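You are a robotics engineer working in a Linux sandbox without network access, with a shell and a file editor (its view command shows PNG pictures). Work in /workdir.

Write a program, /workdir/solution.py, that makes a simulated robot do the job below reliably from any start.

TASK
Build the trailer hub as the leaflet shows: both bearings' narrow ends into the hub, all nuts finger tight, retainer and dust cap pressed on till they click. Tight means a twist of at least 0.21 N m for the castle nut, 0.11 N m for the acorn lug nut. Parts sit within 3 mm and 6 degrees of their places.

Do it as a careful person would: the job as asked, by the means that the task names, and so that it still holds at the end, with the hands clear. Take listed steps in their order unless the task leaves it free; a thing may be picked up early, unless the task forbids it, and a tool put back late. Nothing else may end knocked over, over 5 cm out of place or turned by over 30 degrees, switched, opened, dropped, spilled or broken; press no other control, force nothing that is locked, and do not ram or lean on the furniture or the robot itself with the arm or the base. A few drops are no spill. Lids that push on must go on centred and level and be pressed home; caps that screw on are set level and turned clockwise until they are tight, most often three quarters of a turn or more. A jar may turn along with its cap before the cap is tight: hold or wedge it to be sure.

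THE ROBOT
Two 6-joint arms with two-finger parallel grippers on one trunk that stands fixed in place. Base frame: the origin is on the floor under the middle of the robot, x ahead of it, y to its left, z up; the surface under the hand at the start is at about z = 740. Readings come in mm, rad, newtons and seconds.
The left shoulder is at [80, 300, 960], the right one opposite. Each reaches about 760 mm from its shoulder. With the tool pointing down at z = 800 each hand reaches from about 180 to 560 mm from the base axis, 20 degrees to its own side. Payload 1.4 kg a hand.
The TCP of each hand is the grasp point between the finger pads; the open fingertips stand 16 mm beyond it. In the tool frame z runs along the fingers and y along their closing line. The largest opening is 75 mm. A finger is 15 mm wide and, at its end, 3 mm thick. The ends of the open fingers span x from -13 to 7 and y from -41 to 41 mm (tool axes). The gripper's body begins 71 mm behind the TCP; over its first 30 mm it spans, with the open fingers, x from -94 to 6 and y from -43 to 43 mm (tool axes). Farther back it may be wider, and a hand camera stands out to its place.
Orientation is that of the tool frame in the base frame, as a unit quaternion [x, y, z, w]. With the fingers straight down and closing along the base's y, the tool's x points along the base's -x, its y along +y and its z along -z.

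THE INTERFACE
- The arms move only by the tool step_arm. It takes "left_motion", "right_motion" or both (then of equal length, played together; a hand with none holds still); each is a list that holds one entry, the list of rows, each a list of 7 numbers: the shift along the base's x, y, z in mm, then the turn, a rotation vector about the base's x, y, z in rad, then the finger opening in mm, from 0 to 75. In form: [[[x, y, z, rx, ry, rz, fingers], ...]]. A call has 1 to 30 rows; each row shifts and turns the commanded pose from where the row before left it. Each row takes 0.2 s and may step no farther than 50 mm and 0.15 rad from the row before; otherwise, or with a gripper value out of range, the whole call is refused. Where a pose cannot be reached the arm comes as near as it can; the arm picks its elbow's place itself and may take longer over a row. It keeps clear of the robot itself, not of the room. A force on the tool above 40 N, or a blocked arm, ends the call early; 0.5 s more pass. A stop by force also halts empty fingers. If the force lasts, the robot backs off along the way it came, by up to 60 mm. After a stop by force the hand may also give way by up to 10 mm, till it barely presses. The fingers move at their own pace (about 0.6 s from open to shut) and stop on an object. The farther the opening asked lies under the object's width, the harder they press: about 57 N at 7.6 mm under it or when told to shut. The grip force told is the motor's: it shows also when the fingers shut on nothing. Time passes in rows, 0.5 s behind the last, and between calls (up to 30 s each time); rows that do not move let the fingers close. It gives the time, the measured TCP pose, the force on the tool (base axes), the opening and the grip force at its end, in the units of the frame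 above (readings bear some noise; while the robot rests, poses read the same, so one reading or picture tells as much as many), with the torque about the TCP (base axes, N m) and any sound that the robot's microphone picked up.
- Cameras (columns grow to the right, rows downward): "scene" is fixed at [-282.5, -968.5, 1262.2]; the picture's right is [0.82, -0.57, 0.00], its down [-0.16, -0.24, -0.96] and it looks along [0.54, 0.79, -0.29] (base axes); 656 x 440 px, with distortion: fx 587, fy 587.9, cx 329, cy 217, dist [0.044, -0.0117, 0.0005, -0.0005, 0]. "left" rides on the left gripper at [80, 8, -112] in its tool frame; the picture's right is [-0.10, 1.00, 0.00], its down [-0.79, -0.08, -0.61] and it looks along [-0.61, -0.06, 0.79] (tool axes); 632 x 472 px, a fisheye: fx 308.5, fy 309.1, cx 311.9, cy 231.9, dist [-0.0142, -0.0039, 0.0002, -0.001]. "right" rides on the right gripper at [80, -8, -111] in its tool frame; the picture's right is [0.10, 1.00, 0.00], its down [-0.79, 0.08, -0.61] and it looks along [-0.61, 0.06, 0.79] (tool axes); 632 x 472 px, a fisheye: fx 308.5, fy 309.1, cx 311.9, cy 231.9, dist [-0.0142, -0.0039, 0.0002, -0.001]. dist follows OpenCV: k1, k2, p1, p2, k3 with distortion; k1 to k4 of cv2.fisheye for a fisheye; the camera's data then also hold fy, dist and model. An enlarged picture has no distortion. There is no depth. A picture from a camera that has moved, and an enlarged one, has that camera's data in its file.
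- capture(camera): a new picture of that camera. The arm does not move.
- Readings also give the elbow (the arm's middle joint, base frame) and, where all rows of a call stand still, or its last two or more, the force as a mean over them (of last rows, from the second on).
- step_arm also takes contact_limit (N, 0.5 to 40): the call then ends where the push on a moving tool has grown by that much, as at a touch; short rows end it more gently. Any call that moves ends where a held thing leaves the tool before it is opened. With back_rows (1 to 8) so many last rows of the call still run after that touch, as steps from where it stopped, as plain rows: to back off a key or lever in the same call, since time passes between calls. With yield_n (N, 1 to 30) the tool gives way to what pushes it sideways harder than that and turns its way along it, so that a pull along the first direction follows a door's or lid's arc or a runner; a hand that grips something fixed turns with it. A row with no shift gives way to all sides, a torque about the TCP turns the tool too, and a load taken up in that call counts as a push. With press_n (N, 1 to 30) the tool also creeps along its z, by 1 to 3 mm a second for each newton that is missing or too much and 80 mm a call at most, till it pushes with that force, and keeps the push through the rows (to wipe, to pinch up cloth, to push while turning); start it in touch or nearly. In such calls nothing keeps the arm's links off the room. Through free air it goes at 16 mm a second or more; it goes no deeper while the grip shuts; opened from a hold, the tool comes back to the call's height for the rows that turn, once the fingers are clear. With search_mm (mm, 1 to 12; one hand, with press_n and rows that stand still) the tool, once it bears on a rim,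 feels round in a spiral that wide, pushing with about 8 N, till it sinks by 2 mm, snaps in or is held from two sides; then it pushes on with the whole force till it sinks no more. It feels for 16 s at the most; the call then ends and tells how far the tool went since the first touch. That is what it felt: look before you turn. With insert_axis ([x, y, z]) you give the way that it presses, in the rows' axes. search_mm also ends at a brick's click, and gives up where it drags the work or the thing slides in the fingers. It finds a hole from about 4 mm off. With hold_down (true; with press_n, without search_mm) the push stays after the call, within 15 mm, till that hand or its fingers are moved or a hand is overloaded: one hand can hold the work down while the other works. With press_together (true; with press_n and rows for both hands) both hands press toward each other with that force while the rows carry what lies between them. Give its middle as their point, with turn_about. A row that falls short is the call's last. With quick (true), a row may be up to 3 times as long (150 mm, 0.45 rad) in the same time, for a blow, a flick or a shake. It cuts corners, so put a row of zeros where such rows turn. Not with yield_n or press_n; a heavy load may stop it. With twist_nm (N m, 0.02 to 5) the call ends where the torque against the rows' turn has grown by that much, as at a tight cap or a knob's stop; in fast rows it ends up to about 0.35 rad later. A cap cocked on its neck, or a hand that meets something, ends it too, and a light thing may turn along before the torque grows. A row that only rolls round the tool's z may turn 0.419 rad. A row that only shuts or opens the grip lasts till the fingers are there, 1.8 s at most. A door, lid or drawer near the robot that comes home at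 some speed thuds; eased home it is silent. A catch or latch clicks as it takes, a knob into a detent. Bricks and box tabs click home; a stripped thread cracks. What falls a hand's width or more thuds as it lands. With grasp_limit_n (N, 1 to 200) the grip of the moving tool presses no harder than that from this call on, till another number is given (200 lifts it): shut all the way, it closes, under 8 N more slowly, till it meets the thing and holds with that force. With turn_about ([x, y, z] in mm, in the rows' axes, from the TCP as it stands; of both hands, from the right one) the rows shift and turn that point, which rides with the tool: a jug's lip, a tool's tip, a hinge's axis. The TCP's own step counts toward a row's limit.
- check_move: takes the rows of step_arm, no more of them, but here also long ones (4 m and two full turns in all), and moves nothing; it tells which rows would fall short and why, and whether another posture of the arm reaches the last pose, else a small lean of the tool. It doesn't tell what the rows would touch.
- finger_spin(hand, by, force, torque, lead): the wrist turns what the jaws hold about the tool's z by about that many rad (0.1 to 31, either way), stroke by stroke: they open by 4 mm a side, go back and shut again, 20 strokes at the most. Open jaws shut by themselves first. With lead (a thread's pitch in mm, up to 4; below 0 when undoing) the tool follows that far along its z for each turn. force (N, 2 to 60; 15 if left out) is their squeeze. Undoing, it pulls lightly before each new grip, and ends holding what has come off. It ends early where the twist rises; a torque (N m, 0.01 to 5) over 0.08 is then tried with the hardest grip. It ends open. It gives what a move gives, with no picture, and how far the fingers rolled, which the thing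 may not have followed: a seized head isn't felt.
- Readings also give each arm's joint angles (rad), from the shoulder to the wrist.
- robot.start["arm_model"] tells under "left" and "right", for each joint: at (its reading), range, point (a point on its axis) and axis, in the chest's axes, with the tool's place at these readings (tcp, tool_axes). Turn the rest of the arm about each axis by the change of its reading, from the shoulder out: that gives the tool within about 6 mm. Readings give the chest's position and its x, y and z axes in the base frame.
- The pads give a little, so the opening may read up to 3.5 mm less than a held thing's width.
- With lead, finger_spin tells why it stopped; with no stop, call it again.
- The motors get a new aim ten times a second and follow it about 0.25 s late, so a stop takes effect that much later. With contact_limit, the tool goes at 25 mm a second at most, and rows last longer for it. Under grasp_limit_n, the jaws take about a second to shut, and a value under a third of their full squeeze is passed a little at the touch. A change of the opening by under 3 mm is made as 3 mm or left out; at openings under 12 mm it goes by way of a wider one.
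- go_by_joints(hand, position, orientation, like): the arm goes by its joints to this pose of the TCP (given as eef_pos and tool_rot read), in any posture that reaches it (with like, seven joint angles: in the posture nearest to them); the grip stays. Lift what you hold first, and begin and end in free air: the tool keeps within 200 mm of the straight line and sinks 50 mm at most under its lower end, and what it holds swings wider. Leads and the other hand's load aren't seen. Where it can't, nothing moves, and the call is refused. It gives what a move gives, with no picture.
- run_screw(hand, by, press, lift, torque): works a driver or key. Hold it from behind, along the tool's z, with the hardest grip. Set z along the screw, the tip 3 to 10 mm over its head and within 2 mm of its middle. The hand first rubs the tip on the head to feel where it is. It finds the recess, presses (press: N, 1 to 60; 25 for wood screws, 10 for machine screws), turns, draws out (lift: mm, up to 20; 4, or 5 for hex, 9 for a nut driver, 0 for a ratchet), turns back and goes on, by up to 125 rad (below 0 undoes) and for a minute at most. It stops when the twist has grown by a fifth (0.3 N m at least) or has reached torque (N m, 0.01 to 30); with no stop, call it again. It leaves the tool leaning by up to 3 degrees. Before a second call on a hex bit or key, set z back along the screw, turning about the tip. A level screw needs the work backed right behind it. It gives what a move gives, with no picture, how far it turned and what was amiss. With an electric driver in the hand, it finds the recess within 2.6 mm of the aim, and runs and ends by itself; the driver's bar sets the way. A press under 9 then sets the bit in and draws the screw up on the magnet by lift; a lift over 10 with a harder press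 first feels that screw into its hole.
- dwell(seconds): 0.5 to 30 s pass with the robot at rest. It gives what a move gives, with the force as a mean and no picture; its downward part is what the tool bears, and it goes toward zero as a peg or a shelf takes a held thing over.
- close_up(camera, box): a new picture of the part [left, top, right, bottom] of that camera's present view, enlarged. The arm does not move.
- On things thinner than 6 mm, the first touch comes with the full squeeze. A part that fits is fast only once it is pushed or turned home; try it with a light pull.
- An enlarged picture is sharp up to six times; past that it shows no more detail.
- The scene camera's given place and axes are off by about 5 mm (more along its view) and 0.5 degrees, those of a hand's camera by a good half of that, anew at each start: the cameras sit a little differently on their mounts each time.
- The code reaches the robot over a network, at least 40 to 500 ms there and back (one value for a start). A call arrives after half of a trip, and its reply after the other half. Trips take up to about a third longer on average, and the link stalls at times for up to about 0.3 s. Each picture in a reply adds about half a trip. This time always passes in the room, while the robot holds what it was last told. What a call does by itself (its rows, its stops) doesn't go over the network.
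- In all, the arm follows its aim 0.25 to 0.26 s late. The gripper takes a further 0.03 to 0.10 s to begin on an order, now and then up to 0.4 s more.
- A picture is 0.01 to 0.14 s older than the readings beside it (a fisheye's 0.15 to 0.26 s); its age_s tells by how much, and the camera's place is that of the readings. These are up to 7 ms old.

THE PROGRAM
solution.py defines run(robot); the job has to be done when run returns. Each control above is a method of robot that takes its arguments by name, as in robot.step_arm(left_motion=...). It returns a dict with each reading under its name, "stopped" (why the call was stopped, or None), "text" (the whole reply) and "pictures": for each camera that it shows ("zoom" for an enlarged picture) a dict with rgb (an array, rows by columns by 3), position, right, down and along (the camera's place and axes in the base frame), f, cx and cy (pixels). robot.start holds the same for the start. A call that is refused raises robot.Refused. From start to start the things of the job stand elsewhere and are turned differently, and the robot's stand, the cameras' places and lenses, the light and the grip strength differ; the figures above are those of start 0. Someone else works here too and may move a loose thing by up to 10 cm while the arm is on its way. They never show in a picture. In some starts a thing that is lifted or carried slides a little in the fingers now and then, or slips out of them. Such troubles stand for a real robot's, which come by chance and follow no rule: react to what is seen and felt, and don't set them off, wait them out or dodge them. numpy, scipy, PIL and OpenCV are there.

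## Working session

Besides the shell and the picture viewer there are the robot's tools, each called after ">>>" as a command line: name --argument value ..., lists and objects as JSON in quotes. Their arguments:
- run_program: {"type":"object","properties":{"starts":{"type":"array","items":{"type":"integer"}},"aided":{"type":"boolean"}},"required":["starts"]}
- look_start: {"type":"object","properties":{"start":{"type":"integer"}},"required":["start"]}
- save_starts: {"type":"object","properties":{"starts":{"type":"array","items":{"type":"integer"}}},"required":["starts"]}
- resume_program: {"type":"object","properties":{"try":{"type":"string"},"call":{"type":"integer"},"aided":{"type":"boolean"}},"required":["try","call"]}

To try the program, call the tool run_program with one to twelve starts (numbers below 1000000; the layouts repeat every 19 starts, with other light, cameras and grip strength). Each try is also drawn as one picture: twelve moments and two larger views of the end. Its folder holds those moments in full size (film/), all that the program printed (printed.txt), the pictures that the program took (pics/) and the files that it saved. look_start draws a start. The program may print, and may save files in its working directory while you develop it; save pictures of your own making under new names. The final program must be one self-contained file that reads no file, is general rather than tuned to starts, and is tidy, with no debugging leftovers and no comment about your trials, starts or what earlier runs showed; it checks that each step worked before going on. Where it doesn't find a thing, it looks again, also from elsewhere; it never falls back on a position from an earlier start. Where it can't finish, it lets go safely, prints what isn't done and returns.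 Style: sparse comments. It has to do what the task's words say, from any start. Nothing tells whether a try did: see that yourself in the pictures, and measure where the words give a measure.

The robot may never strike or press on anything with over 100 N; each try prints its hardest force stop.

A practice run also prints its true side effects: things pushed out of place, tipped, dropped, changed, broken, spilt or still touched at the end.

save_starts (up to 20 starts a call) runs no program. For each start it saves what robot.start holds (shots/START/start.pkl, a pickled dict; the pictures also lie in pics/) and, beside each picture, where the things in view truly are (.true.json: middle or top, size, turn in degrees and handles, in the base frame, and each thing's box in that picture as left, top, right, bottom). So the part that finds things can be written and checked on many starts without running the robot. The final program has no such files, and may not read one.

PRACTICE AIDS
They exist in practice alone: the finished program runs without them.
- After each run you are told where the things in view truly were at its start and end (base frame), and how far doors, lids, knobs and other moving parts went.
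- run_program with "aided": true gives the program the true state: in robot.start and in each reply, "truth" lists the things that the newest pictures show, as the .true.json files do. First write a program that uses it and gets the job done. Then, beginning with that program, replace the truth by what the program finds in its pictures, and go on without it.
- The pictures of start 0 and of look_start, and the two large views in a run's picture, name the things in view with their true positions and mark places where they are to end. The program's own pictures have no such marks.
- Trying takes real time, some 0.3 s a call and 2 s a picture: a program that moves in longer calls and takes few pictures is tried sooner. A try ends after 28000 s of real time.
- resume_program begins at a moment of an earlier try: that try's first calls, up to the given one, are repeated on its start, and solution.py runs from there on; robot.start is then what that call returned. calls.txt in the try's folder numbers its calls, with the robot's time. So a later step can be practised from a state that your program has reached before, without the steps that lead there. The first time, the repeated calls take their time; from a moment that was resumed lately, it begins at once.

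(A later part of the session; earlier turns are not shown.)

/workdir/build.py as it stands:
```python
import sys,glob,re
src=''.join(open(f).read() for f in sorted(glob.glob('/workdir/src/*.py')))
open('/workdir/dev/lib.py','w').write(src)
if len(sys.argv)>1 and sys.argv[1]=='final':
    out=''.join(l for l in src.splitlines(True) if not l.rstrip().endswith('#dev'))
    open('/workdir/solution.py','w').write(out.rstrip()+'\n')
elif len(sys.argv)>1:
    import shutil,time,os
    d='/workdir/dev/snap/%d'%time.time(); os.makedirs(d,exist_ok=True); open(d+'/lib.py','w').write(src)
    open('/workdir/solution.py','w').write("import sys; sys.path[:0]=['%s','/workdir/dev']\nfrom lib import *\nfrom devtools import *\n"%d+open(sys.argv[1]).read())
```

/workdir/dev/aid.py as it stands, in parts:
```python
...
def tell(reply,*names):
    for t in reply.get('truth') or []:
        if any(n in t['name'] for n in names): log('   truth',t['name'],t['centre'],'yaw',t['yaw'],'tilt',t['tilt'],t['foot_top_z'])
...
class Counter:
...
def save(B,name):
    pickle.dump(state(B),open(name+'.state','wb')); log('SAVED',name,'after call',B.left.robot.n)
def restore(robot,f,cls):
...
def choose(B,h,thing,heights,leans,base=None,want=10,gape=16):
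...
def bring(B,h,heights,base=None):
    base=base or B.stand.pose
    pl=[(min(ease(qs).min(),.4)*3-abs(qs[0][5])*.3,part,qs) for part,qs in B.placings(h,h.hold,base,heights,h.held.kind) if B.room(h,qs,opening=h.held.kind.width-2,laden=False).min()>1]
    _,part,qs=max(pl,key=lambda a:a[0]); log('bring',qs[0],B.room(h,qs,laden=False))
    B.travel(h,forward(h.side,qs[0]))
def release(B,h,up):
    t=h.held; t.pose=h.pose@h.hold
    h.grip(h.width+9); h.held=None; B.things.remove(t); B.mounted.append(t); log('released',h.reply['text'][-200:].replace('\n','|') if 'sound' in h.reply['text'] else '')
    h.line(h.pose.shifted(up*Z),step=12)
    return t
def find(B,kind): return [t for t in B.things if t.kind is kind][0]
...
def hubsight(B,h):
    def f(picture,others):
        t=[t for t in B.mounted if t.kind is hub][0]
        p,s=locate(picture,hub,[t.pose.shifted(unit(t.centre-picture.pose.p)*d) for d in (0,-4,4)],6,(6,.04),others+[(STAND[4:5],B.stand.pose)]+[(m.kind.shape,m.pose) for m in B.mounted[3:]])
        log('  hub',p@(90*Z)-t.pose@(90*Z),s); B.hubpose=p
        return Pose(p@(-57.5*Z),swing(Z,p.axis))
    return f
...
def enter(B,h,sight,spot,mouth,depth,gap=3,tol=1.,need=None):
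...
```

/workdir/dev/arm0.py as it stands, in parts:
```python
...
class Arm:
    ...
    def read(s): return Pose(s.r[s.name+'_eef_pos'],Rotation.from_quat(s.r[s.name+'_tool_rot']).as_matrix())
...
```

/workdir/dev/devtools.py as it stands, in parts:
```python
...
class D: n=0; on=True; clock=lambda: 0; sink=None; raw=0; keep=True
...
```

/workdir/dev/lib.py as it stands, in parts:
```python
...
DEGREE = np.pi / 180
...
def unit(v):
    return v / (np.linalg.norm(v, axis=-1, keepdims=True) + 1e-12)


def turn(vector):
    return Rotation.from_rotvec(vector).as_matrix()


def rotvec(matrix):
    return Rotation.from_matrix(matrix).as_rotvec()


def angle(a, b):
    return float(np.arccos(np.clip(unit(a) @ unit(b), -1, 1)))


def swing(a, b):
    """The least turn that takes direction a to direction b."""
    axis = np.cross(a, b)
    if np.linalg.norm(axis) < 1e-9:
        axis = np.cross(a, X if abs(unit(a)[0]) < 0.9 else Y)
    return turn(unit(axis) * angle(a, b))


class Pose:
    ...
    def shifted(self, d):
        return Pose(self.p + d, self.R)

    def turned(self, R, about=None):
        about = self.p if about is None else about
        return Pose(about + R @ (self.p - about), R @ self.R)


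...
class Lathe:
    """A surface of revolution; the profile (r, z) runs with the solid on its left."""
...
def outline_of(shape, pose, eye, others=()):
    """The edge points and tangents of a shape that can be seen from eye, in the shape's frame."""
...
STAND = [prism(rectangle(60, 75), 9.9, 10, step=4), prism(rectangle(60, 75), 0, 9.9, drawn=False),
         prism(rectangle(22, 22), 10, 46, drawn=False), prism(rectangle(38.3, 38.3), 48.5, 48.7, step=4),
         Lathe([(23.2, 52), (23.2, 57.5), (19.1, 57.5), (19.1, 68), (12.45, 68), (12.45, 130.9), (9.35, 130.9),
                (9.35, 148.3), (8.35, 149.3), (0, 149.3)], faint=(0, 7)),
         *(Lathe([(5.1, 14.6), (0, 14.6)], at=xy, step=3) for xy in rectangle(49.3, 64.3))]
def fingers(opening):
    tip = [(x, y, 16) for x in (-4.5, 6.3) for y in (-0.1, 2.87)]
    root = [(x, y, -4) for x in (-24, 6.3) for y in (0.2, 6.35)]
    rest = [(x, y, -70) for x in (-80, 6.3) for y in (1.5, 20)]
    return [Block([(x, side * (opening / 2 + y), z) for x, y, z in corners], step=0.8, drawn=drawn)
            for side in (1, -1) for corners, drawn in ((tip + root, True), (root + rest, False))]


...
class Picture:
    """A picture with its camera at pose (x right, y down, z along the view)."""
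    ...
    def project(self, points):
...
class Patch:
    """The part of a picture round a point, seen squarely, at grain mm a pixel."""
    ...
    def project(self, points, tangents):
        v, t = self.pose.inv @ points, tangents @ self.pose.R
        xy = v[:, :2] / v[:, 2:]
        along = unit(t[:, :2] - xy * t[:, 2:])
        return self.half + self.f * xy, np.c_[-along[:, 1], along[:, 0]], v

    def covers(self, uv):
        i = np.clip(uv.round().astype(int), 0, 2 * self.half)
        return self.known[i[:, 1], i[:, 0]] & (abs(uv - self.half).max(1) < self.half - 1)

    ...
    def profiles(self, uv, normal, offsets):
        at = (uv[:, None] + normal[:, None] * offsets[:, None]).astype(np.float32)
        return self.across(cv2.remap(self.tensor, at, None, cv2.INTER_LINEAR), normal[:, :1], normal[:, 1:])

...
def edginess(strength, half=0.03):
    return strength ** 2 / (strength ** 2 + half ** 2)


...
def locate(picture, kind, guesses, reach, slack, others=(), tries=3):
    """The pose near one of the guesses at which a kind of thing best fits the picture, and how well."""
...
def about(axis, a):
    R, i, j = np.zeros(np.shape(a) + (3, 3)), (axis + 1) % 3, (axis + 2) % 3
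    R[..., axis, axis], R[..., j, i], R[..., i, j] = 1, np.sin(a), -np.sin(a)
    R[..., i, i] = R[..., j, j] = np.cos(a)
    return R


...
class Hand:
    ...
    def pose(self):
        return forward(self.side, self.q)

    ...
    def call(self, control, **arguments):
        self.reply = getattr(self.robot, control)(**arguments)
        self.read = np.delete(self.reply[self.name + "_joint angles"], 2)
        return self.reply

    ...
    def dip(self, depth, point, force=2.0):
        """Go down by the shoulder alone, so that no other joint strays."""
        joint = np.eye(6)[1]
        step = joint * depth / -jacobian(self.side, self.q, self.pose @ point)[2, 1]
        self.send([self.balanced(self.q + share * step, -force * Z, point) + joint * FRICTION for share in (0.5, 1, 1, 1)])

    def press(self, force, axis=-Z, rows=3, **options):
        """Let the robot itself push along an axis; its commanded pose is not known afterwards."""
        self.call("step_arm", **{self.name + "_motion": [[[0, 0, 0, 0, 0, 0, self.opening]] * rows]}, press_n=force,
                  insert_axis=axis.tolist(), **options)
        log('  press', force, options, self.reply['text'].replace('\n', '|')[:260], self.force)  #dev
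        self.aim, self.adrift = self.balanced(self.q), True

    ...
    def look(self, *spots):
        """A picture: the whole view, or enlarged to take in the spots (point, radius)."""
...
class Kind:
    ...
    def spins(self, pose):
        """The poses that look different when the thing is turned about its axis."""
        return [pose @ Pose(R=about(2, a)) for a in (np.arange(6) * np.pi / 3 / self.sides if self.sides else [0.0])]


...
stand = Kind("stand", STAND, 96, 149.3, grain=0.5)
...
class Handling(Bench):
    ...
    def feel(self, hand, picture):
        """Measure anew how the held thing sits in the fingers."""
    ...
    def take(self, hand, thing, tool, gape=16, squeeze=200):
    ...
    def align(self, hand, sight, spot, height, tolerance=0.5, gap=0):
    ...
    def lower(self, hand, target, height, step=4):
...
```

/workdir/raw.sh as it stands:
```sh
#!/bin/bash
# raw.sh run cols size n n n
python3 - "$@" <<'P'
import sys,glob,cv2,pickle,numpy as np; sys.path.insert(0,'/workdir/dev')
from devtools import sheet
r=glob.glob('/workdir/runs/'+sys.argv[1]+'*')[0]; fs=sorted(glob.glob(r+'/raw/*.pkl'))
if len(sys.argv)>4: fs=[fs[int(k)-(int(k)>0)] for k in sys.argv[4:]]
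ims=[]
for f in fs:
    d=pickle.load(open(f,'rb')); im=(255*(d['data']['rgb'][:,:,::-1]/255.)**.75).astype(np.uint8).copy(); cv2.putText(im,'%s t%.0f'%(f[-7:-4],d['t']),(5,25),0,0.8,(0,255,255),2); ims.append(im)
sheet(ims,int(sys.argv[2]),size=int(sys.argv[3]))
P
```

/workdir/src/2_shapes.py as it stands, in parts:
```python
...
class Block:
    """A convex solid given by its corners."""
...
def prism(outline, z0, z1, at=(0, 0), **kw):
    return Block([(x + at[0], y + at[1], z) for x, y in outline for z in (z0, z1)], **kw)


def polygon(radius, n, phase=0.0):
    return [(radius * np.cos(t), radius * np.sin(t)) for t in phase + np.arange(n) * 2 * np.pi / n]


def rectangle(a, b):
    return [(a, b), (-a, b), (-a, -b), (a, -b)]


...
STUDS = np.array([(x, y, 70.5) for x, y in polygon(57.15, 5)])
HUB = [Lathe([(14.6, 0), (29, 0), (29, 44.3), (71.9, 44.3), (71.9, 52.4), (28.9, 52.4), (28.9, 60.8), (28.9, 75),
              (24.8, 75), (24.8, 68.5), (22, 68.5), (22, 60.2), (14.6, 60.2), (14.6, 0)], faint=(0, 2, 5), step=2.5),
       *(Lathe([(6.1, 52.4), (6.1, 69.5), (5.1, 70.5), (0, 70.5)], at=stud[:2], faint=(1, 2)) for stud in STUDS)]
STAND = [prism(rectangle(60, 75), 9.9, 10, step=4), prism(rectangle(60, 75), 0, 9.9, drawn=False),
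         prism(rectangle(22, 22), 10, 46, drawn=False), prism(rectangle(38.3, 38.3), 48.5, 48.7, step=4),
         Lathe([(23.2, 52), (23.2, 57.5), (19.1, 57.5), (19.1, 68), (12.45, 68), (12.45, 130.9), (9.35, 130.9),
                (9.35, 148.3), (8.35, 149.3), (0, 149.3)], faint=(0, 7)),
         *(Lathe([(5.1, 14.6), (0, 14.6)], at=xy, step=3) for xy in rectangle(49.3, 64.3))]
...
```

View /workdir/start0/pics/000_scene.png

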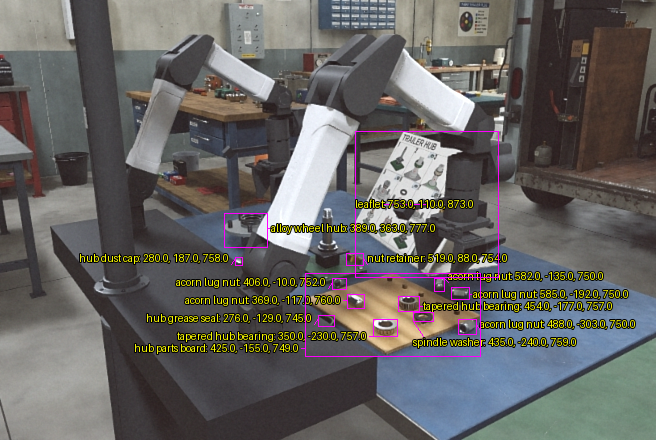

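```bash
cd /workdir && python3 build.py && cat > dev/bundle1.py <<'E'
import sys; sys.path.insert(0,'/workdir/dev')
from aid import *
import devtools; devtools.D.on=False
K={k.name:k for k in vars(lib).values() if isinstance(k,Kind)}
def load(run):
    S,views=pickle.load(open(f'/workdir/runs/{run}_start2/views.pkl','rb'))
    near=lambda n:min([t for t in S['things']+S['mounted'] if t[0]==n],key=lambda t:np.hypot(t[1][0]-307,t[1][1]-225))
    obs=[]
    for i,v in enumerate(views):
        eye=Pose(*v['eye']); tool=Pose(*v['tool'])
        for n,d in v['pics']:
            p=Picture.__new__(Picture); p.__dict__.update(d); p.pose=eye
            g=Pose(*S['stand']) if n=='stand' else Pose(*near(n)[1:])
            obs.append(dict(view=i,name=n,pic=p,guess=g,others=[(fingers(v['w']),tool)]))
    return S,views,obs
if __name__=='__main__':
  for run in ('033','032'):
    S,views,obs=load(run); devtools.D.sink=[]
    for o in obs:
        k=K[o['name']]; ray=unit(o['guess'].p-o['pic'].pose.p)
        if run=='032' and k is not hub: continue
        others=o['others']+([(STAND[4:5],Pose(*S['stand']))] if k is hub else [])
        gs=[g.shifted(ray*d) for g in k.spins(o['guess']) for d in (0,-8,8)]
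        if k is lug: gs=[g.turned(about(2,a)) for g in gs[::3] for a in (-.2,0,.2)]
        o['pose'],o['score']=locate(o['pic'],k,gs,12,(4,.08),others)
        print(run,o['view'],o['name'],o['pose'].p,round(angle(o['pose'].axis,Z)/DEGREE,1),round(o['score'],2),round(np.linalg.norm(o['pose'].p-o['pic'].pose.p)))
    pickle.dump([(o.get('pose') and (o['pose'].p,o['pose'].R),o.get('score')) for o in obs],open(f'/tmp/obs{run}.pkl','wb'))
    pickle.dump(devtools.D.sink,open(f'/tmp/sink{run}.pkl','wb'))
E
time python3 dev/bundle1.py | awk '{printf "%s | ", $0; if (NR%2==0) print ""}' | cut -c1-170 | head -70
```

```text
033 0 stand [404.24 240.44 739.15] 0.3 0.7 294 | 033 0 castle nut [299.07 299.5  737.68] 2.0 0.59 278 | 
033 0 lug nut [308.06 219.69 732.61] 4.9 0.18 251 | 033 0 grease seal [249.7  364.57 740.75] 0.4 0.78 310 | 
033 1 stand [399.3  239.29 738.11] 0.6 0.74 296 | 033 1 castle nut [293.21 296.11 738.65] 1.5 0.65 318 | 
033 1 lug nut [307.98 227.34 729.59] 4.7 0.21 341 | 033 2 stand [405.35 238.58 738.76] 0.3 0.58 267 | 
033 2 lug nut [317.57 229.16 733.23] 2.3 0.16 242 | 033 3 stand [399.35 242.89 738.75] 0.6 0.75 305 | 
033 3 lug nut [300.69 218.6  732.13] 6.7 0.22 327 | 033 4 stand [401.85 239.32 738.24] 0.2 0.69 279 | 
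033 4 lug nut [313.63 230.08 735.11] 3.9 0.31 266 | 033 5 stand [403.34 241.3  738.34] 1.1 0.67 291 | 
033 5 castle nut [298.24 298.53 741.49] 2.4 0.59 263 | 033 5 lug nut [313.63 225.66 729.7 ] 6.9 0.26 312 | 
033 6 castle nut [298.6  301.58 737.45] 1.0 0.66 167 | 033 6 grease seal [249.37 367.28 740.38] 0.6 0.78 218 | 
033 7 castle nut [299.42 299.42 738.66] 1.4 0.64 198 | 033 7 lug nut [318.28 226.4  729.32] 3.3 0.13 267 | 
033 7 grease seal [249.93 365.56 739.42] 0.8 0.74 150 | 033 8 castle nut [300.89 298.47 738.33] 2.2 0.72 183 | 
033 8 lug nut [310.32 221.37 736.62] 2.1 0.21 210 | 033 8 grease seal [251.65 365.1  740.04] 0.4 0.82 168 | 
033 9 castle nut [299.15 295.22 735.6 ] 2.0 0.61 200 | 033 9 stand [404.89 238.54 736.85] 0.8 0.64 236 | 
033 9 stand [405.01 238.65 736.61] 0.6 0.65 236 | Traceback (most recent call last):
  File "/workdir/dev/bundle1.py", line 26, in <module>
    print(run,o['view'],o['name'],o['pose'].p,round(angle(o['pose'].axis,Z)/DEGREE,1),round(o['score'],2),round(np.linalg.norm(o['pose'].p-o['pic'].pose.p)))
                                  ^^^^^^^^^^^
AttributeError: 'NoneType' object has no attribute 'p'

real	0m5.506s
user	0m4.652s
sys	0m0.639s
```

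```bash
cd /workdir && python3 - <<'E'
s=open('dev/bundle1.py').read()
s=s.replace("gs=[g.turned(about(2,a)) for g in gs[::3] for a in (-.2,0,.2)]","c=o['guess']@(17*Z); c[2]=749.5; gs=[Pose(c-R@[0,0,17],R) for a in np.arange(24)*np.pi/12 for R in [about(2,a)@about(1,np.pi/2)@about(2,np.pi/6)]]")
s=s.replace("        print(run,","        if o['pose']: print(run,")
s=s.replace("o['pose'].p,round(angle","o['pose'].p.round(1),round(angle")
open('dev/bundle1.py','w').write(s)
E
time python3 dev/bundle1.py | awk '{printf "%s | ", $0; if (NR%3==0) print ""}' | sed 's/  */ /g' | cut -c1-200 | head -70
```

```text
033 0 stand [404.2 240.4 739.2] 0.3 0.7 294 | 033 0 castle nut [299.1 299.5 737.7] 2.0 0.59 278 | 033 0 lug nut [305.7 199.7 754.3] 92.8 0.64 225 | 
033 0 grease seal [249.7 364.6 740.7] 0.4 0.78 310 | 033 1 stand [399.3 239.3 738.1] 0.6 0.74 296 | 033 1 castle nut [293.2 296.1 738.6] 1.5 0.65 318 | 
033 1 lug nut [304.6 201.6 755.8] 95.0 0.8 335 | 033 2 stand [405.3 238.6 738.8] 0.3 0.58 267 | 033 2 lug nut [307.1 200.5 754.4] 92.4 0.69 237 | 
033 3 stand [399.4 242.9 738.8] 0.6 0.75 305 | 033 3 lug nut [303.5 201.3 755.7] 92.6 0.65 300 | 033 4 stand [401.8 239.3 738.2] 0.2 0.69 279 | 
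033 4 lug nut [304. 200.7 754.6] 92.4 0.65 250 | 033 5 stand [403.3 241.3 738.3] 1.1 0.67 291 | 033 5 castle nut [298.2 298.5 741.5] 2.4 0.59 263 | 
033 5 lug nut [306.7 203.3 754.9] 94.1 0.77 311 | 033 6 castle nut [298.6 301.6 737.5] 1.0 0.66 167 | 033 6 grease seal [249.4 367.3 740.4] 0.6 0.78 218 | 
033 7 castle nut [299.4 299.4 738.7] 1.4 0.64 198 | 033 7 lug nut [306.8 206.2 751.7] 92.9 0.78 273 | 033 7 grease seal [249.9 365.6 739.4] 0.8 0.74 150 | 
033 8 castle nut [300.9 298.5 738.3] 2.2 0.72 183 | 033 8 lug nut [306.9 203.1 751.8] 90.9 0.76 206 | 033 8 grease seal [251.7 365.1 740. ] 0.4 0.82 168 | 
033 9 castle nut [299.2 295.2 735.6] 2.0 0.61 200 | 033 9 stand [404.9 238.5 736.9] 0.8 0.64 236 | 033 9 stand [405. 238.7 736.6] 0.6 0.65 236 | 
033 9 grease seal [250.4 362.7 738.9] 0.5 0.76 197 | 033 10 castle nut [301.2 300.2 738.3] 1.1 0.66 180 | 033 10 stand [404. 243.3 738.2] 0.6 0.6 234 | 
033 10 stand [404. 243.2 738.1] 0.7 0.61 234 | 033 10 lug nut [307.6 202.4 751.3] 92.4 0.65 144 | 033 10 dust cap [261.1 494.7 740.9] 1.3 0.5 320 | 
033 10 grease seal [251. 365.3 740.4] 0.2 0.7 205 | 033 11 castle nut [297.6 300.9 737.9] 3.1 0.62 187 | 033 11 stand [403. 244.1 735.4] 0.8 0.65 227 | 
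033 11 stand [403. 244.2 735.5] 0.7 0.65 227 | 033 11 lug nut [304.9 204.7 752.3] 93.7 0.57 168 | 033 11 grease seal [248.6 366.6 741.7] 1.3 0.65 211 | 
033 12 lug nut [307.4 200.6 752.5] 91.8 0.68 196 | 033 12 stand [405.2 239.9 737.2] 0.2 0.51 241 | 033 12 stand [405.5 239.9 737.4] 0.3 0.5 241 | 
033 12 castle nut [300.3 295.5 737.9] 0.9 0.64 159 | 033 13 lug nut [305.4 198.2 752.5] 92.3 0.72 163 | 033 13 castle nut [298.1 297.4 739.9] 1.2 0.65 249 | 
033 13 grease seal [245. 364.9 728.2] 6.5 0.16 312 | 033 14 lug nut [306.7 198.7 751.6] 91.3 0.67 186 | 033 14 stand [403.4 238.5 736.7] 0.5 0.71 187 | 
033 14 stand [403.4 238.5 736.8] 0.5 0.73 187 | 033 14 castle nut [297.9 294.7 736.5] 0.5 0.64 187 | 033 14 grease seal [248.9 361.1 738.2] 0.9 0.79 222 | 
033 15 lug nut [307.1 200.9 751.7] 92.1 0.64 171 | 033 15 castle nut [303. 300.6 735.8] 0.9 0.64 205 | 033 15 grease seal [250.8 363.9 739.8] 0.2 0.75 219 | 
033 16 lug nut [306.4 201.3 752.6] 94.1 0.77 195 | 033 16 stand [402.3 239.9 737.1] 1.4 0.59 183 | 033 16 stand [402.4 239.7 737.1] 1.3 0.6 183 | 
033 16 castle nut [297.6 295.9 737.6] 1.1 0.61 153 | 033 17 lug nut [308.4 198.9 751.9] 93.1 0.56 177 | 033 17 castle nut [301.7 295.5 738. ] 1.5 0.66 162 | 
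033 18 dust cap [258.3 497.3 741.6] 0.8 0.77 188 | 033 18 grease seal [247.7 369.6 739.4] 1.2 0.78 269 | 033 19 dust cap [259.7 501.2 741.4] 1.7 0.65 202 | 
033 20 dust cap [260.3 500. 741.4] 0.7 0.57 197 | 033 20 castle nut [298.1 310.6 738.6] 1.0 0.22 299 | 033 20 grease seal [247.5 373. 740.6] 1.7 0.47 228 | 
033 21 dust cap [256.9 499.9 742. ] 2.8 0.7 191 | 033 22 dust cap [259.2 498.8 742.9] 1.4 0.9 189 | 033 22 grease seal [248.2 370.6 740.1] 1.4 0.76 212 | 
033 23 dust cap [259. 497.9 741.7] 0.2 0.61 200 | 033 23 grease seal [248.1 370.4 740.1] 1.4 0.62 276 | 033 24 grease seal [253.1 367. 738.8] 0.7 0.76 205 | 
033 24 castle nut [300. 298.4 736.8] 1.9 0.65 255 | 033 25 grease seal [246.2 368.2 739.5] 1.3 0.75 177 | 033 25 castle nut [296.6 301.4 737.4] 2.0 0.65 133 | 
033 25 dust cap [258.5 496.1 742. ] 1.7 0.64 278 | 033 26 grease seal [248.8 369.6 739.8] 0.9 0.86 190 | 033 26 castle nut [298.3 303.1 737.1] 0.7 0.68 206 | 
033 26 lug nut [304.8 207.3 750.9] 94.8 0.75 230 | 033 26 dust cap [260.1 504.1 736.6] 2.7 0.59 260 | 033 27 grease seal [250.3 369.3 740.5] 0.7 0.79 180 | 
033 27 castle nut [299.4 302.5 737.8] 1.9 0.6 165 | 033 27 dust cap [260.8 498. 741.8] 1.5 0.59 280 | 033 28 grease seal [247.6 370.5 739.2] 1.0 0.82 199 | 
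033 28 castle nut [297.3 305. 733.4] 2.7 0.73 190 | 033 29 grease seal [250. 368.1 740. ] 0.5 0.77 191 | 033 29 castle nut [298.5 300.4 738.3] 1.4 0.69 254 | 
033 29 lug nut [305.3 208.5 751.4] 92.7 0.76 329 | 032 0 hub [402.7 240. 798.7] 0.1 0.71 268 | 032 1 hub [399.2 239.7 797.8] 0.8 0.71 261 | 
032 2 hub [400.1 241. 798.4] 0.5 0.7 228 | 032 3 hub [402.9 240.6 797.4] 0.4 0.76 236 | 032 4 hub [402.5 240. 797.5] 0.1 0.68 261 | 
032 5 hub [400.3 239.4 797.9] 0.2 0.65 283 | 032 6 hub [401.1 239.3 798. ] 0.7 0.7 255 | 032 7 hub [401. 241.1 798.4] 0.4 0.69 228 | 
032 8 hub [403.5 240.8 797.5] 0.2 0.71 228 | 032 9 hub [403.3 239.7 798.1] 0.4 0.73 218 | 032 10 hub [400. 242.9 797.3] 0.4 0.75 257 | 
032 11 hub [403. 240.9 798.3] 0.2 0.69 233 | 
real	0m15.427s
user	0m14.630s
sys	0m0.601s
```

```bash
cd /workdir && cat > dev/bundle2.py <<'E'
import sys; sys.path.insert(0,'/workdir/dev')
from bundle1 import *
import scipy.sparse as sp, scipy.sparse.linalg as spl
def tagged(name,shape,pose,eye,others):
    out=[]
    for i,piece in enumerate(shape):
        P,T=outline_of([piece],pose,eye,[([s for s in shape if s is not piece],pose)]+others)
        at=getattr(piece,'at',np.zeros(3)); g=i
        if name=='hub' and i>0: g=1
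        if name=='stand' and i>4: g=5
        if name=='castle nut' and i>1: g=2
        for p,t in zip(P,T):
            q=p-at; r=np.hypot(*q[:2]); rad=np.r_[q[:2]/r,0]; flat=abs(t[2])<1e-6
            if isinstance(piece,Lathe):
                if flat: tag=(name,g,round(r,2),round(q[2],2))
                else: tag=(name,g,'wall',int(np.argmin([np.linalg.norm(np.array([r,q[2]])-(a+np.clip((np.array([r,q[2]])-a)@(b-a)/((b-a)@(b-a)),0,1)*(b-a))) for a,b in zip(piece.a,piece.b)])))
            else:
                if flat:
                    n=np.cross(t,Z); rad=n*np.sign(n@rad); tag=(name,g,round(rad@q,1),round(q[2],2))
                else: tag=(name,g,'post',round(r,1))
            out.append((p,t,rad,tag))
    return out
def bundle(runs,fixed=()):
    obs=[];cams={};things={}
    for run in runs:
        S,views,O=load(run); fits=pickle.load(open(f'/tmp/obs{run}.pkl','rb')); seen=set()
        for o,(ps,sc) in zip(O,fits):
            if not ps or sc<0.5 or (o['view'],o['name']) in seen: continue
            seen.add((o['view'],o['name'])); o['pose']=Pose(*ps); o['cam']=(run,o['view']); o['thing']=(run,o['name']); k=K[o['name']]
            cams[o['cam']]=o['pic'].pose
            if o['thing'] not in things: things[o['thing']]=o['pose']
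            ref=things[o['thing']]
            if k.sides: o['pose']=min((o['pose']@Pose(R=about(2,2*np.pi*j/k.sides)) for j in range(k.sides)),key=lambda p:angle(p.R[:,0],ref.R[:,0]))
            else:
                if k is not stand: o['pose']=Pose(o['pose'].p,swing(ref.axis,o['pose'].axis)@ref.R)
            o['patch']=Patch(o['pic'],o['pose']@(k.middle*Z),k.span+8,k.grain*.8); obs.append(o)
            if k is hub:
                o['others']=o['others']+[(STAND[4:5],Pose(o['pose']@(-57.5*Z),o['pose'].R)),([Lathe([(0,60),(24,60),(24,92),(0,92)])],o['pose'])]
    D={}; rows=[]
    for o in obs:
        k=K[o['name']]; o['pts']=tagged(k.name,k.shape,o['pose'],o['pic'].pose.p,o['others'])
        P=np.array([a[0] for a in o['pts']]); T=np.array([a[1] for a in o['pts']]); o['P'],o['T']=P,T; o['rad']=np.array([a[2] for a in o['pts']])
        o['idx']=np.array([D.setdefault(a[3],len(D)) for a in o['pts']])
    dims=np.zeros((len(D),2)); ci={c:i for i,c in enumerate(cams)}; ti={c:i for i,c in enumerate(things)}
    C=dict(cams); N=6*len(cams)+6*len(things)+2*len(D); o1=6*len(cams); o2=o1+6*len(things)
    for it in range(9):
        H=np.zeros((N,N)); g=np.zeros(N); res=[]; cnt=np.zeros(len(D))
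        for o in obs:
            pt=o['patch']; P=o['P']+o['rad']*dims[o['idx'],:1]+Z*dims[o['idx'],1:]
            if it<2 or True:   # correspondences from the picture's own best pose
                pose=o['pose']; uv,n,v=pt.project(pose@P,o['T']@pose.R.T); offs=np.arange(-4,4.1,.5); G=pt.profiles(uv,n,offs)
                l,m,r=G[:,:-2],G[:,1:-1],G[:,2:]; sh=offs[1:-1]+.25*(l-r)/np.minimum(l-2*m+r,-1e-9); w=edginess(m)*((m>l)&(m>=r))*np.exp(-.5*(sh/(2 if it<4 else 1.2))**2)
                b=w.argmax(1); w=w[np.arange(len(b)),b]*pt.covers(uv); tgt=uv+n*np.nan_to_num(sh[np.arange(len(b)),b]).clip(-4,4)[:,None]
            cam=C[o['cam']]; th=things[o['thing']]; pose=cams[o['cam']]@cam.inv@th
            uv,n2,v=pt.project(pose@P,o['T']@pose.R.T); e=((tgt-uv)*n).sum(1)
            push=pt.f/v[:,2:]*np.c_[n,-(n*v[:,:2]).sum(1)/v[:,2]]@pt.pose.R.T@(cam.R@cams[o['cam']].R.T).T
            W=th@P; J=np.zeros((len(P),N)); a=6*ci[o['cam']]; b=o1+6*ti[o['thing']]
            J[:,a:a+3]=-push; J[:,a+3:a+6]=-np.cross(W-cam.p,push); J[:,b:b+3]=push; J[:,b+3:b+6]=np.cross(W-th.p,push)
            J[np.arange(len(P)),o2+2*o['idx']]=(push*(o['rad']@th.R.T)).sum(1); J[np.arange(len(P)),o2+2*o['idx']+1]=push@th.axis
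            if it>1: w=w/(1+e**2)
            w=w*.3; u=np.nonzero(abs(J).sum(0))[0]; Ju=J[:,u]; H[np.ix_(u,u)]+=Ju.T*w@Ju; g[u]+=Ju.T@(w*e); res.append((w*e*e).sum()/w.sum()); np.add.at(cnt,o['idx'],w)
        for c,i in ci.items():
            s=np.r_[[1/2.**2]*3,[1/.01**2]*3]; H[range(6*i,6*i+6),range(6*i,6*i+6)]+=s; g[6*i:6*i+6]-=s*np.r_[C[c].p-cams[c].p,rotvec(C[c].R@cams[c].R.T)]
        H[range(o1,o2),range(o1,o2)]+=np.tile([1e-4]*3+[1]*3,len(things))
        s=np.full(2*len(D),1/.4**2 if it>1 else 1e6); H[range(o2,N),range(o2,N)]+=s; g[o2:]-=s*dims.ravel()
        x=np.linalg.solve(H,g)
        for c,i in ci.items(): C[c]=Pose(C[c].p+x[6*i:6*i+3],turn(x[6*i+3:6*i+6])@C[c].R)
        for c,i in ti.items(): things[c]=Pose(things[c].p+x[o1+6*i:o1+6*i+3],turn(x[o1+6*i+3:o1+6*i+6])@things[c].R)
        dims+=x[o2:].reshape(-1,2)
        if it>2:
            for o in obs: o['pose0']=o.get('pose0',o['pose']); o['pose']=cams[o['cam']]@C[o['cam']].inv@things[o['thing']]
    sd=np.sqrt(np.diag(np.linalg.inv(H))[o2:]).reshape(-1,2)
    print('rms',np.sqrt(np.mean(res)))
    for c in things:
        r=[np.linalg.norm(o['pose0']@(K[c[1]].middle*Z)-o['pic'].pose.p)/np.linalg.norm(o['pose']@(K[c[1]].middle*Z)-o['pic'].pose.p)*100-100 for o in obs if o['thing']==c]
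        print(c,things[c].p,'tilt %.1f'%(angle(things[c].axis,Z)/DEGREE),'depth bias %% %.2f +- %.2f'%(np.mean(r),np.std(r)))
    last=None
    for t in sorted(D,key=str):
        i=D[t]
        if cnt[i]>8:
            if t[0]!=last: print('\n',t[0],end=': '); last=t[0]
            print('%s%s %+.2f'%(t[1],str(t[2:]).replace('np.float64','').replace('(','').replace(')','').replace(' ','').join('[]'),dims[i,0])+('' if isinstance(t[2],str) else ',%+.2f'%dims[i,1]),end='; ')
    print()
if __name__=='__main__':
    for r in sys.argv[1:]: bundle(r.split(','))
E
time python3 dev/bundle2.py 033 032
```

```text
rms 0.44504181273707594
('033', 'stand') [403.96 242.94 736.96] tilt 0.2 depth bias % 0.05 +- 0.33
('033', 'castle nut') [298.57 299.77 739.14] tilt 0.4 depth bias % 0.88 +- 0.64
('033', 'lug nut') [306.48 202.8  749.85] tilt 92.6 depth bias % -1.36 +- 0.23
('033', 'grease seal') [249.53 366.34 740.22] tilt 0.5 depth bias % -0.06 +- 0.29
('033', 'dust cap') [260.02 494.63 741.05] tilt 0.5 depth bias % 0.25 +- 0.92

 castle nut: 0['post',16.5] +0.10; 0[14.3,0.0] +0.02,+0.11; 0[14.3,12.5] -0.43,-0.05; 1[10.1,12.5] -0.27,-0.08; 2['post',12.1] +0.07; 2['post',14.4] -0.25; 2[11.5,12.5] -0.32,+0.12; 2[11.5,16.3] -0.12,+0.05; 2[13.9,12.5] -0.09,-0.10; 2[13.9,16.3] -0.35,-0.05; 
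 dust cap: 0['wall',5] +0.24; 0[11.85,36.0] +0.20,-0.32; 0[23.3,33.7] +0.33,-0.33; 0[24.5,0.0] +0.08,-0.05; 0[24.5,5.2] -0.24,-0.16; 0[27.5,4.0] -0.21,-0.14; 0[27.5,5.2] +0.15,+1.03; 
 grease seal: 0['wall',1] +0.04; 0[19.3,1.0] +0.07,-0.20; 0[19.3,8.6] -0.02,+0.01; 0[20.3,0.0] -0.17,-0.11; 0[20.3,9.6] +0.02,+0.12; 0[22.0,9.6] -0.03,+0.33; 0[25.0,0.0] +0.02,+0.07; 0[25.0,9.6] +0.09,-0.21; 
 lug nut: 0['wall',4] +0.11; 0[10.4,0.5] +0.12,-0.30; 0[10.4,6.0] -0.13,-0.09; 0[6.6,0.9] +0.09,-0.28; 0[7.5,0.0] +0.01,-0.26; 0[9.9,0.0] +0.07,-0.26; 1['post',10.9] +0.17; 1[9.4,27.2] +0.13,+0.04; 1[9.4,6.6] +0.13,-0.24; 2[7.5,31.4] +0.28,+0.19; 2[9.3,27.2] -0.04,+0.20; 
 stand: 0[60.0,10.0] +0.04,-0.10; 0[60.0,9.9] -0.07,-0.14; 0[75.0,10.0] -0.01,+0.14; 0[75.0,9.9] -0.07,+0.15; 3[38.3,48.5] +0.03,-0.35; 3[38.3,48.7] +0.11,-0.27; 4['wall',0] -0.21; 4['wall',2] -0.07; 4['wall',4] -0.15; 4['wall',6] -0.13; 4[12.45,130.9] +0.01,+0.05; 4[12.45,68.0] -0.22,+0.40; 4[19.1,57.5] -0.16,+0.22; 4[19.1,68.0] +0.09,-0.25; 4[23.2,57.5] +0.03,-0.41; 4[8.35,149.3] +0.19,+0.04; 4[9.35,130.9] +0.07,+0.03; 5[5.1,14.6] -0.05,+0.35; 
rms 0.33145500526191685
('032', 'hub') [401.63 240.35 797.36] tilt 0.2 depth bias % -0.02 +- 0.04

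 hub: 0['wall',3] -0.01; 0['wall',5] -0.10; 0['wall',6] +0.00; 0[24.8,75.0] +0.20,-0.21; 0[28.9,60.8] -0.10,-0.03; 0[28.9,75.0] +0.01,+0.08; 0[71.9,44.3] +0.06,-0.12; 0[71.9,52.4] +0.07,-0.14; 1['wall',0] +0.00; 1['wall',1] +0.07; 1[5.1,70.5] +0.12,+0.09; 1[6.1,52.4] -0.03,+0.26; 1[6.1,69.5] -0.03,-0.06; 
real	0m7.171s
user	0m7.404s
sys	0m0.469s
```

```bash
cd /workdir && python3 - <<'E'
s=open('src/2_shapes.py').read()
a=s.index('SEAL = '); b=s.index('STUDS = ')
s=s[:a]+'''SEAL = [Lathe([(20.2, 0), (25, 0), (25.05, 9.5), (22, 9.8), (20.3, 9.7), (19.3, 8.6), (19.3, 0.9), (20.2, 0)], faint=(5, 6))]
BEARING = [Lathe([(13.95, 0), (21.5, 0), (21.5, 2), (19.5, 2), (17.6, 13), (18.05, 13), (18.05, 14.5), (13.95, 14.5),
                  (12.9, 13.5), (12.9, 1), (13.95, 0)], faint=(3, 4, 5))]
WASHER = [Lathe([(10, 0), (18.5, 0), (18.5, 3), (10, 3), (10, 0)])]
RETAINER = [Lathe([(17.5, 0), (20, 0), (20, 14), (19.65, 14.4), (10, 14.4), (10, 13), (17.5, 13), (17.5, 0)], faint=(2, 5, 6))]
CAP = [Lathe([(23, 0), (24.6, 0), (24.5, 4), (27.4, 4), (27.5, 5.6), (24.5, 5.2), (24.7, 29.7), (23.6, 33.4),
              (12, 35.7), (0, 36)], faint=(2, 3, 6))]
CASTLE = [Block([(x, y, z) for radius, z in ((16.55, 0), (16.55, 11.4), (16, 12.4)) for x, y in polygon(radius, 6)], step=1.2),
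          prism(polygon(11.4, 6), 12.3, 12.4, step=1.2, solid=False),
          *(Block([turn((k + 0.5) * np.pi / 3 * Z) @ [x, y, z] for x in (11.3, 13.65) for y in (-3.85, 3.85)
                   for z in (12.4, 16.2)], step=3.7) for k in range(6))]
LUG = [Lathe([(6.7, 6), (6.7, 0.9), (7.55, 0), (10, 0), (10.5, 0.5), (10.4, 6.2), (6.7, 6)], faint=(0, 4), step=1.5),
       prism(polygon(11.05, 6), 6.6, 27.5, step=1.2),
       Lathe([(9.35, 27.6), (8.95, 29.8), (7.75, 31.8), (5.5, 33.4), (2.9, 34.4), (0, 34.7)], faint=(1, 2, 3, 4), step=1.5)]
'''+s[b:]
s=s.replace("(24.8, 75), (24.8, 68.5)","(25, 74.9), (25, 68.5)").replace("(71.9, 44.3), (71.9, 52.4)","(72, 44.2), (72, 52.3)").replace("(29, 44.3)","(29, 44.2)").replace("(28.9, 52.4)","(28.9, 52.3)")
s=s.replace("prism(rectangle(38.3, 38.3), 48.5, 48.7, step=4)","prism(rectangle(38.35, 38.35), 48.2, 48.4, step=4)")
s=s.replace("Lathe([(23.2, 52), (23.2, 57.5), (19.1, 57.5), (19.1, 68), (12.45, 68), (12.45, 130.9), (9.35, 130.9),","Lathe([(23.1, 52), (23.1, 57.2), (19.1, 57.4), (19.1, 67.8), (12.35, 68), (12.35, 130.9), (9.35, 130.9),").replace("(8.35, 149.3)","(8.5, 149.3)")
open('src/2_shapes.py','w').write(s)
E
python3 build.py && python3 dev/bundle1.py >/dev/null && python3 dev/bundle2.py 033 | head -6
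cat > dev/x9.py <<'E'
from aid import *
def seek(B,h,sight,spot,mouth,gap=3,force=8,**kw):
    T=B.align(h,sight,spot,mouth,1,gap); pt=h.hold.p
    h.dip(gap+2,pt); at(h,T,'dip'); tell(h.reply,h.held.kind.name[-6:],'wheel hub')
    p=h.look((h.pose@pt,45),spot); B.feel(h,p); T=sight(p,[(fingers(h.width),h.pose),(h.held.kind.shape,h.pose@h.hold)]); at(h,T,'seen')
    h.press(force,**kw); at(h,T,'pressed')
    p=h.look((h.pose@pt,45),spot); B.feel(h,p); T=sight(p,[(fingers(h.width),h.pose),(h.held.kind.shape,h.pose@h.hold)]); at(h,T,'seen'); tell(vars(h),h.held.kind.name[-6:],'wheel hub')
    return T
def run(robot):
    robot=Counter(robot); B=restore(robot,'/workdir/runs/024_start2/hubon.state',Handling); h=B.left
    spot=(B.stand.pose@(110*Z),85); sight=hubsight(B,h)
    for t in B.things:
        if t.pose.p[1]<0: t.pose=t.pose.shifted([-8,-14,7])
    t=find(B,outer); t.kind.pinch=12; B.take(h,t,choose(B,h,t,[162,118],[10,20,30],want=15))
    bring(B,h,[162,130]); T=B.align(h,sight,spot,149,2.5,4); B.lower(h,T,135,6)
    T=enter(B,h,sight,spot,131,4.5,need=3.5); tell(vars(h),'bearing')
    release(B,h,50).pose=T@Pose(117.7*Z); h.look((T@(135*Z),55)); tell(vars(h),'bearing','wheel hub')
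    save(B,'outeron')
    t=find(B,washer); B.take(h,t,choose(B,h,t,[162,133],[20,30],want=20))
    bring(B,h,[162,142]); save(B,'washerabove'); T=seek(B,h,sight,spot,149,search_mm=4)
    release(B,h,50).pose=T@Pose(132.2*Z); h.look((T@(135*Z),55)); tell(vars(h),'washer')
    save(B,'washeron')
    t=find(B,castle); B.take(h,t,choose(B,h,t,[162,135],[0,10,20,30],want=0))
    bring(B,h,[162,142]); 
    save(B,'castleabove')
    T=seek(B,h,sight,spot,149,search_mm=4)
    save(B,'castleon')
    h.call('finger_spin',hand='left',by=12,force=15,torque=0.3,lead=1.5); at(h,T); tell(h.reply,'castle')
    h.look((T@(145*Z),45)); tell(vars(h),'castle')
E
python3 build.py dev/x9.py
```

```text
rms 0.43511714506650717
('033', 'stand') [404.03 242.87 736.92] tilt 0.2 depth bias % 0.00 +- 0.35
('033', 'castle nut') [298.56 299.73 739.19] tilt 0.4 depth bias % -0.10 +- 0.24
('033', 'lug nut') [306.46 202.49 749.73] tilt 92.5 depth bias % -0.19 +- 0.22
('033', 'grease seal') [249.51 366.32 740.04] tilt 0.4 depth bias % -0.05 +- 0.28
('033', 'dust cap') [260.03 494.72 741.15] tilt 0.5 depth bias % -0.28 +- 1.14
```

>>> resume_program --try "024_start2" --call 125 --aided true

```text
start 2: the program ran to its end; ended at 418 s after 87 calls; force stops 0; side effects: none; picture: runs/034_start2/film.png
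truly, at the start (base frame, mm): hub grease seal middle [244.0, 370.0, 745.0], turned -85.0 degrees; tapered hub bearing middle [337.0, -32.0, 757.0], turned -138.0 degrees; alloy wheel hub middle [392.0, 498.0, 777.0], turned 173.0 degrees; tapered hub bearing middle [266.0, -113.0, 757.0], turned -94.0 degrees; spindle washer middle [350.0, -130.0, 759.0], turned -94.0 degrees; castle nut middle [294.0, 305.0, 748.0], turned 57.0 degrees; nut retainer middle [568.0, -88.0, 747.0], turned 147.0 degrees; hub dust cap middle [252.0, 497.0, 758.0], turned 118.0 degrees; acorn lug nut middle [307.0, 225.0, 750.0], turned 170.0 degrees; acorn lug nut middle [437.0, -206.0, 750.0], turned 149.0 degrees; acorn lug nut middle [486.0, -3.0, 750.0], turned -9.0 degrees; acorn lug nut middle [235.0, 125.0, 750.0], turned -42.0 degrees; acorn lug nut middle [533.0, 172.0, 750.0], turned 120.0 degrees; hub parts board middle [347.0, -44.0, 749.0], turned -94.0 degrees; leaflet middle [707.0, 279.0, 873.0], turned -93.0 degrees
truly, at the end (base frame, mm): alloy wheel hub middle [399.0, 250.0, 834.0], turned 110.0 degrees; tapered hub bearing middle [400.0, 250.0, 864.0], turned -31.0 degrees; spindle washer middle [399.0, 250.0, 872.0], turned -56.0 degrees; castle nut middle [400.0, 250.0, 885.0], turned 47.0 degrees; nut retainer middle [568.0, -88.0, 747.0], turned 147.0 degrees; hub dust cap middle [252.0, 497.0, 758.0], turned 118.0 degrees; acorn lug nut middle [307.0, 225.0, 750.0], turned 170.0 degrees; acorn lug nut middle [437.0, -206.0, 750.0], turned 149.0 degrees; acorn lug nut middle [486.0, -3.0, 750.0], turned -9.0 degrees; acorn lug nut middle [235.0, 125.0, 750.0], turned -42.0 degrees; acorn lug nut middle [533.0, 172.0, 750.0], turned 120.0 degrees; leaflet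 middle [707.0, 279.0, 873.0], turned -93.0 degrees; hub parts board middle [347.0, -44.0, 749.0], turned -94.0 degrees
```

```bash
cd /workdir && grep -v "settle\|travel" runs/034_start2/log.txt | cut -c1-330 | tail -62; tail -3 runs/034_start2/calls.txt | cut -c1-300
```

```text
 260.1 choose washer (np.float64(20.0), array([21.13, 33.13, 40.  , 40.  ], dtype=float32), array([1.01, 1.01, 1.13, 0.65, 1.59, 0.06]))
 265.0   see washer [1.74 0.04 1.81] z 766.31 tilt 0.95 0.91
 266.9   see washer [-0.11 -0.05  0.2 ] z 766.51 tilt 0.89 0.88
 273.7   gripped washer w 34.90 53.20 miss [1.16 0.05 1.23] moved [1.64 0.23 0.64]
 275.6   lifted w 34.90 [ 0.7 -0.8 -2.6]
 275.6 bring [ 0.17  0.14  1.93  0.72  1.57 -0.02] [13.18  5.66]
 281.3 SAVED washerabove after call 51
 281.3   feel washer [-0.42  0.23  0.83] [ 0.13 -0.17 -0.05] 0.76 w 34.90
 281.3   hub [3.58 0.39 0.14] 0.85
 281.3   align [-2.35 -1.19  8.53] 0.11
 285.3   feel washer [-0.47 -0.09  0.73] [-0.02 -0.18  0.  ] 0.74 w 34.90
 285.3   hub [ 2.97 -0.03  0.07] 0.84
 285.3   align [ 0.7  -0.45  0.35] 0.62
 287.3   at dip [  0.48  -0.56 145.44] [0.35 0.53] F [-1.  -0.4  2.3] w 34.90 []
 287.3    truth alloy wheel hub [399.0, 250.0, 834.0] yaw 110.00 tilt 0 [797.0, 872.0]
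 287.3    truth spindle washer [397.0, 250.0, 888.0] yaw -53.00 tilt 1 [886.0, 890.0]
 287.3   feel washer [ 0.6   0.05 -0.84] [-0.08  0.22  0.03] 0.74 w 34.90
 287.3   hub [ 2.97 -0.81 -0.84] 0.83
 287.3   at seen [ -0.84  -0.16 147.29] [0.55 0.51] F [-1.  -0.4  2.3] w 34.90 []
 303.2   press 8 {'search_mm': 4} time_s: 303.2|left_eef_pos: [399.4, 251.3, 886.2]|left_tool_rot: [0.082, 0.981, -0.012, 0.174]|left_ft_force: [-1.7, 0.5, 4.8]|left_mean force: [-1.17, -0.22, 8.33]|left_ft_torque: [0.02, 0.0, -0.03]|left_gripper_width: 34.9|left_gripper_force: 52.5|left_joint [-1.7  0.5  4.8]
 303.2   at pressed [  3.02   1.7  136.58] [-0.37 -1.01] F [-1.7  0.5  4.8] w 34.90 ['the left tool went since the first touch: [2.4, 0.5, -10.9]', 'stopped in row 3 (left hand): it sank and bears again, or is held from two sides; the commanded pose is now the measured one']
 303.2   feel washer [ 0.01 -0.05  0.15] [ 1.07 -5.86 -0.41] 0.51 w 34.90
 303.2   hub [ 3.27  0.07 -0.37] 0.84
 303.2   at seen [  1.88   0.05 136.3 ] [-2.68 -6.4 ] F [-1.7  0.5  4.8] w 34.90 ['the left tool went since the first touch: [2.4, 0.5, -10.9]', 'stopped in row 3 (left hand): it sank and bears again, or is held from two sides; the commanded pose is now the measured one']
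 303.2    truth alloy wheel hub [399.0, 250.0, 834.0] yaw 110.00 tilt 0 [797.0, 872.0]
 303.2    truth spindle washer [400.0, 250.0, 878.0] yaw -54.00 tilt 9 [872.0, 883.0]
 305.1 released 
 307.0    truth spindle washer [400.0, 250.0, 872.0] yaw -54.00 tilt 0 [871.0, 874.0]
 307.0 SAVED washeron after call 63
 307.0 choose castle nut (np.float64(0.0), array([ 2.55,  8.87,  9.02, 12.52], dtype=float32), array([-0.16,  0.38,  2.39,  0.37,  1.57,  0.83]))
 312.9   see castle nut [ 5.6  -3.21 -1.59] z 738.26 tilt 0.44 0.67
 314.7   see castle nut [-0.31 -1.61  1.75] z 740.02 tilt 6.13 0.66
 321.6   gripped castle nut w 28.20 52.70 miss [1.   0.51 0.35] moved [-0.39  0.43 -0.05]
 323.5   lifted w 28.20 [-0.4  0.8 -2.4]
 323.5 bring [ 0.17  0.49  1.45  1.21  1.57 -0.02] [16.88  4.76]
 328.6 SAVED castleabove after call 75
 328.6   feel castle nut [-0.54 -0.41  0.88] [ 3.13 -0.68  0.02] 0.69 w 28.20
 328.6   hub [ 1.42 -1.81 -0.5 ] 0.82
 328.6   align [0.69 1.56 8.06] 3.22
 330.4   feel castle nut [-0.25 -0.22  0.28] [ 0.5  -0.32 -0.01] 0.74 w 28.20
 330.4   hub [ 1.46 -0.99 -0.86] 0.83
 330.4   align [ 0.26 -1.9  -0.36] 1.10
 333.0   feel castle nut [ 0.07  0.08 -0.18] [-0.18 -0.11 -0.01] 0.72 w 28.20
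 333.0   hub [ 1.7  -0.7  -0.13] 0.83
 333.0   align [-0.58 -0.82 -0.09] 0.62
 335.0   at dip [ -0.87  -0.63 147.43] [-0.31  0.34] F [-2.6 -0.2  2.7] w 28.20 []
 335.0    truth alloy wheel hub [399.0, 250.0, 834.0] yaw 110.00 tilt 0 [797.0, 872.0]
 335.0    truth castle nut [399.0, 249.0, 895.0] yaw -9.00 tilt 1 [887.0, 903.0]
 335.0   feel castle nut [ 0.06  0.12 -0.09] [-0.42 -0.01 -0.01] 0.69 w 28.20
 335.0   hub [ 1.21 -0.69 -0.76] 0.83
 335.0   at seen [ -0.78  -0.75 147.95] [0.12 0.22] F [-2.6 -0.2  2.7] w 28.20 []
 353.1   press 8 {'search_mm': 4} time_s: 353.1|left_eef_pos: [400.9, 248.8, 904.2]|left_tool_rot: [0.077, 0.996, 0.037, -0.012]|left_ft_force: [-2.6, 0.0, 6.2]|left_mean force: [-0.11, -0.28, 8.34]|left_ft_torque: [0.02, -0.09, 0.0]|left_gripper_width: 27.8|left_gripper_force: 53.0|left_joint [-2.6  0.   6.2]
 353.1   at pressed [ -0.11   0.94 147.09] [ 0.4  -0.73] F [-2.6  0.   6.2] w 27.80 ['the left tool went since the first touch: [-0.5, 0.1, -0.3]']
 353.1   feel castle nut [ 0.13  0.02 -0.27] [-0.36  0.03 -0.01] 0.72 w 27.80
 353.1   hub [ 1.59  0.15 -1.2 ] 0.83
 353.1   at seen [ -1.14  -0.48 147.97] [ 0.87 -0.72] F [-2.6  0.   6.2] w 27.80 ['the left tool went since the first touch: [-0.5, 0.1, -0.3]']
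 353.1    truth alloy wheel hub [399.0, 250.0, 834.0] yaw 110.00 tilt 0 [797.0, 872.0]
 353.1    truth castle nut [398.0, 249.0, 895.0] yaw -10.00 tilt 1 [886.0, 903.0]
 353.1 SAVED castleon after call 85
 417.3   at  [  2.36   2.69 137.02] [ 1.8 -0.7] F [-1.6 -1.3 -0.5] w 43.80 ['fingers rolled: 12.008', 'strokes: 6']
 417.3    truth castle nut [400.0, 250.0, 885.0] yaw 47.00 tilt 0 [877.0, 893.0]
 417.3    truth castle nut [400.0, 250.0, 885.0] yaw 47.00 tilt 0 [877.0, 893.0]
210 353.3 s close_up
211 417.3 s finger_spin
212 417.5 s close_up
```

```bash
cd /workdir && ./raw.sh 034 3 420 -11 -10 -9 -4 -3 -1
```

```text
(no output)
```

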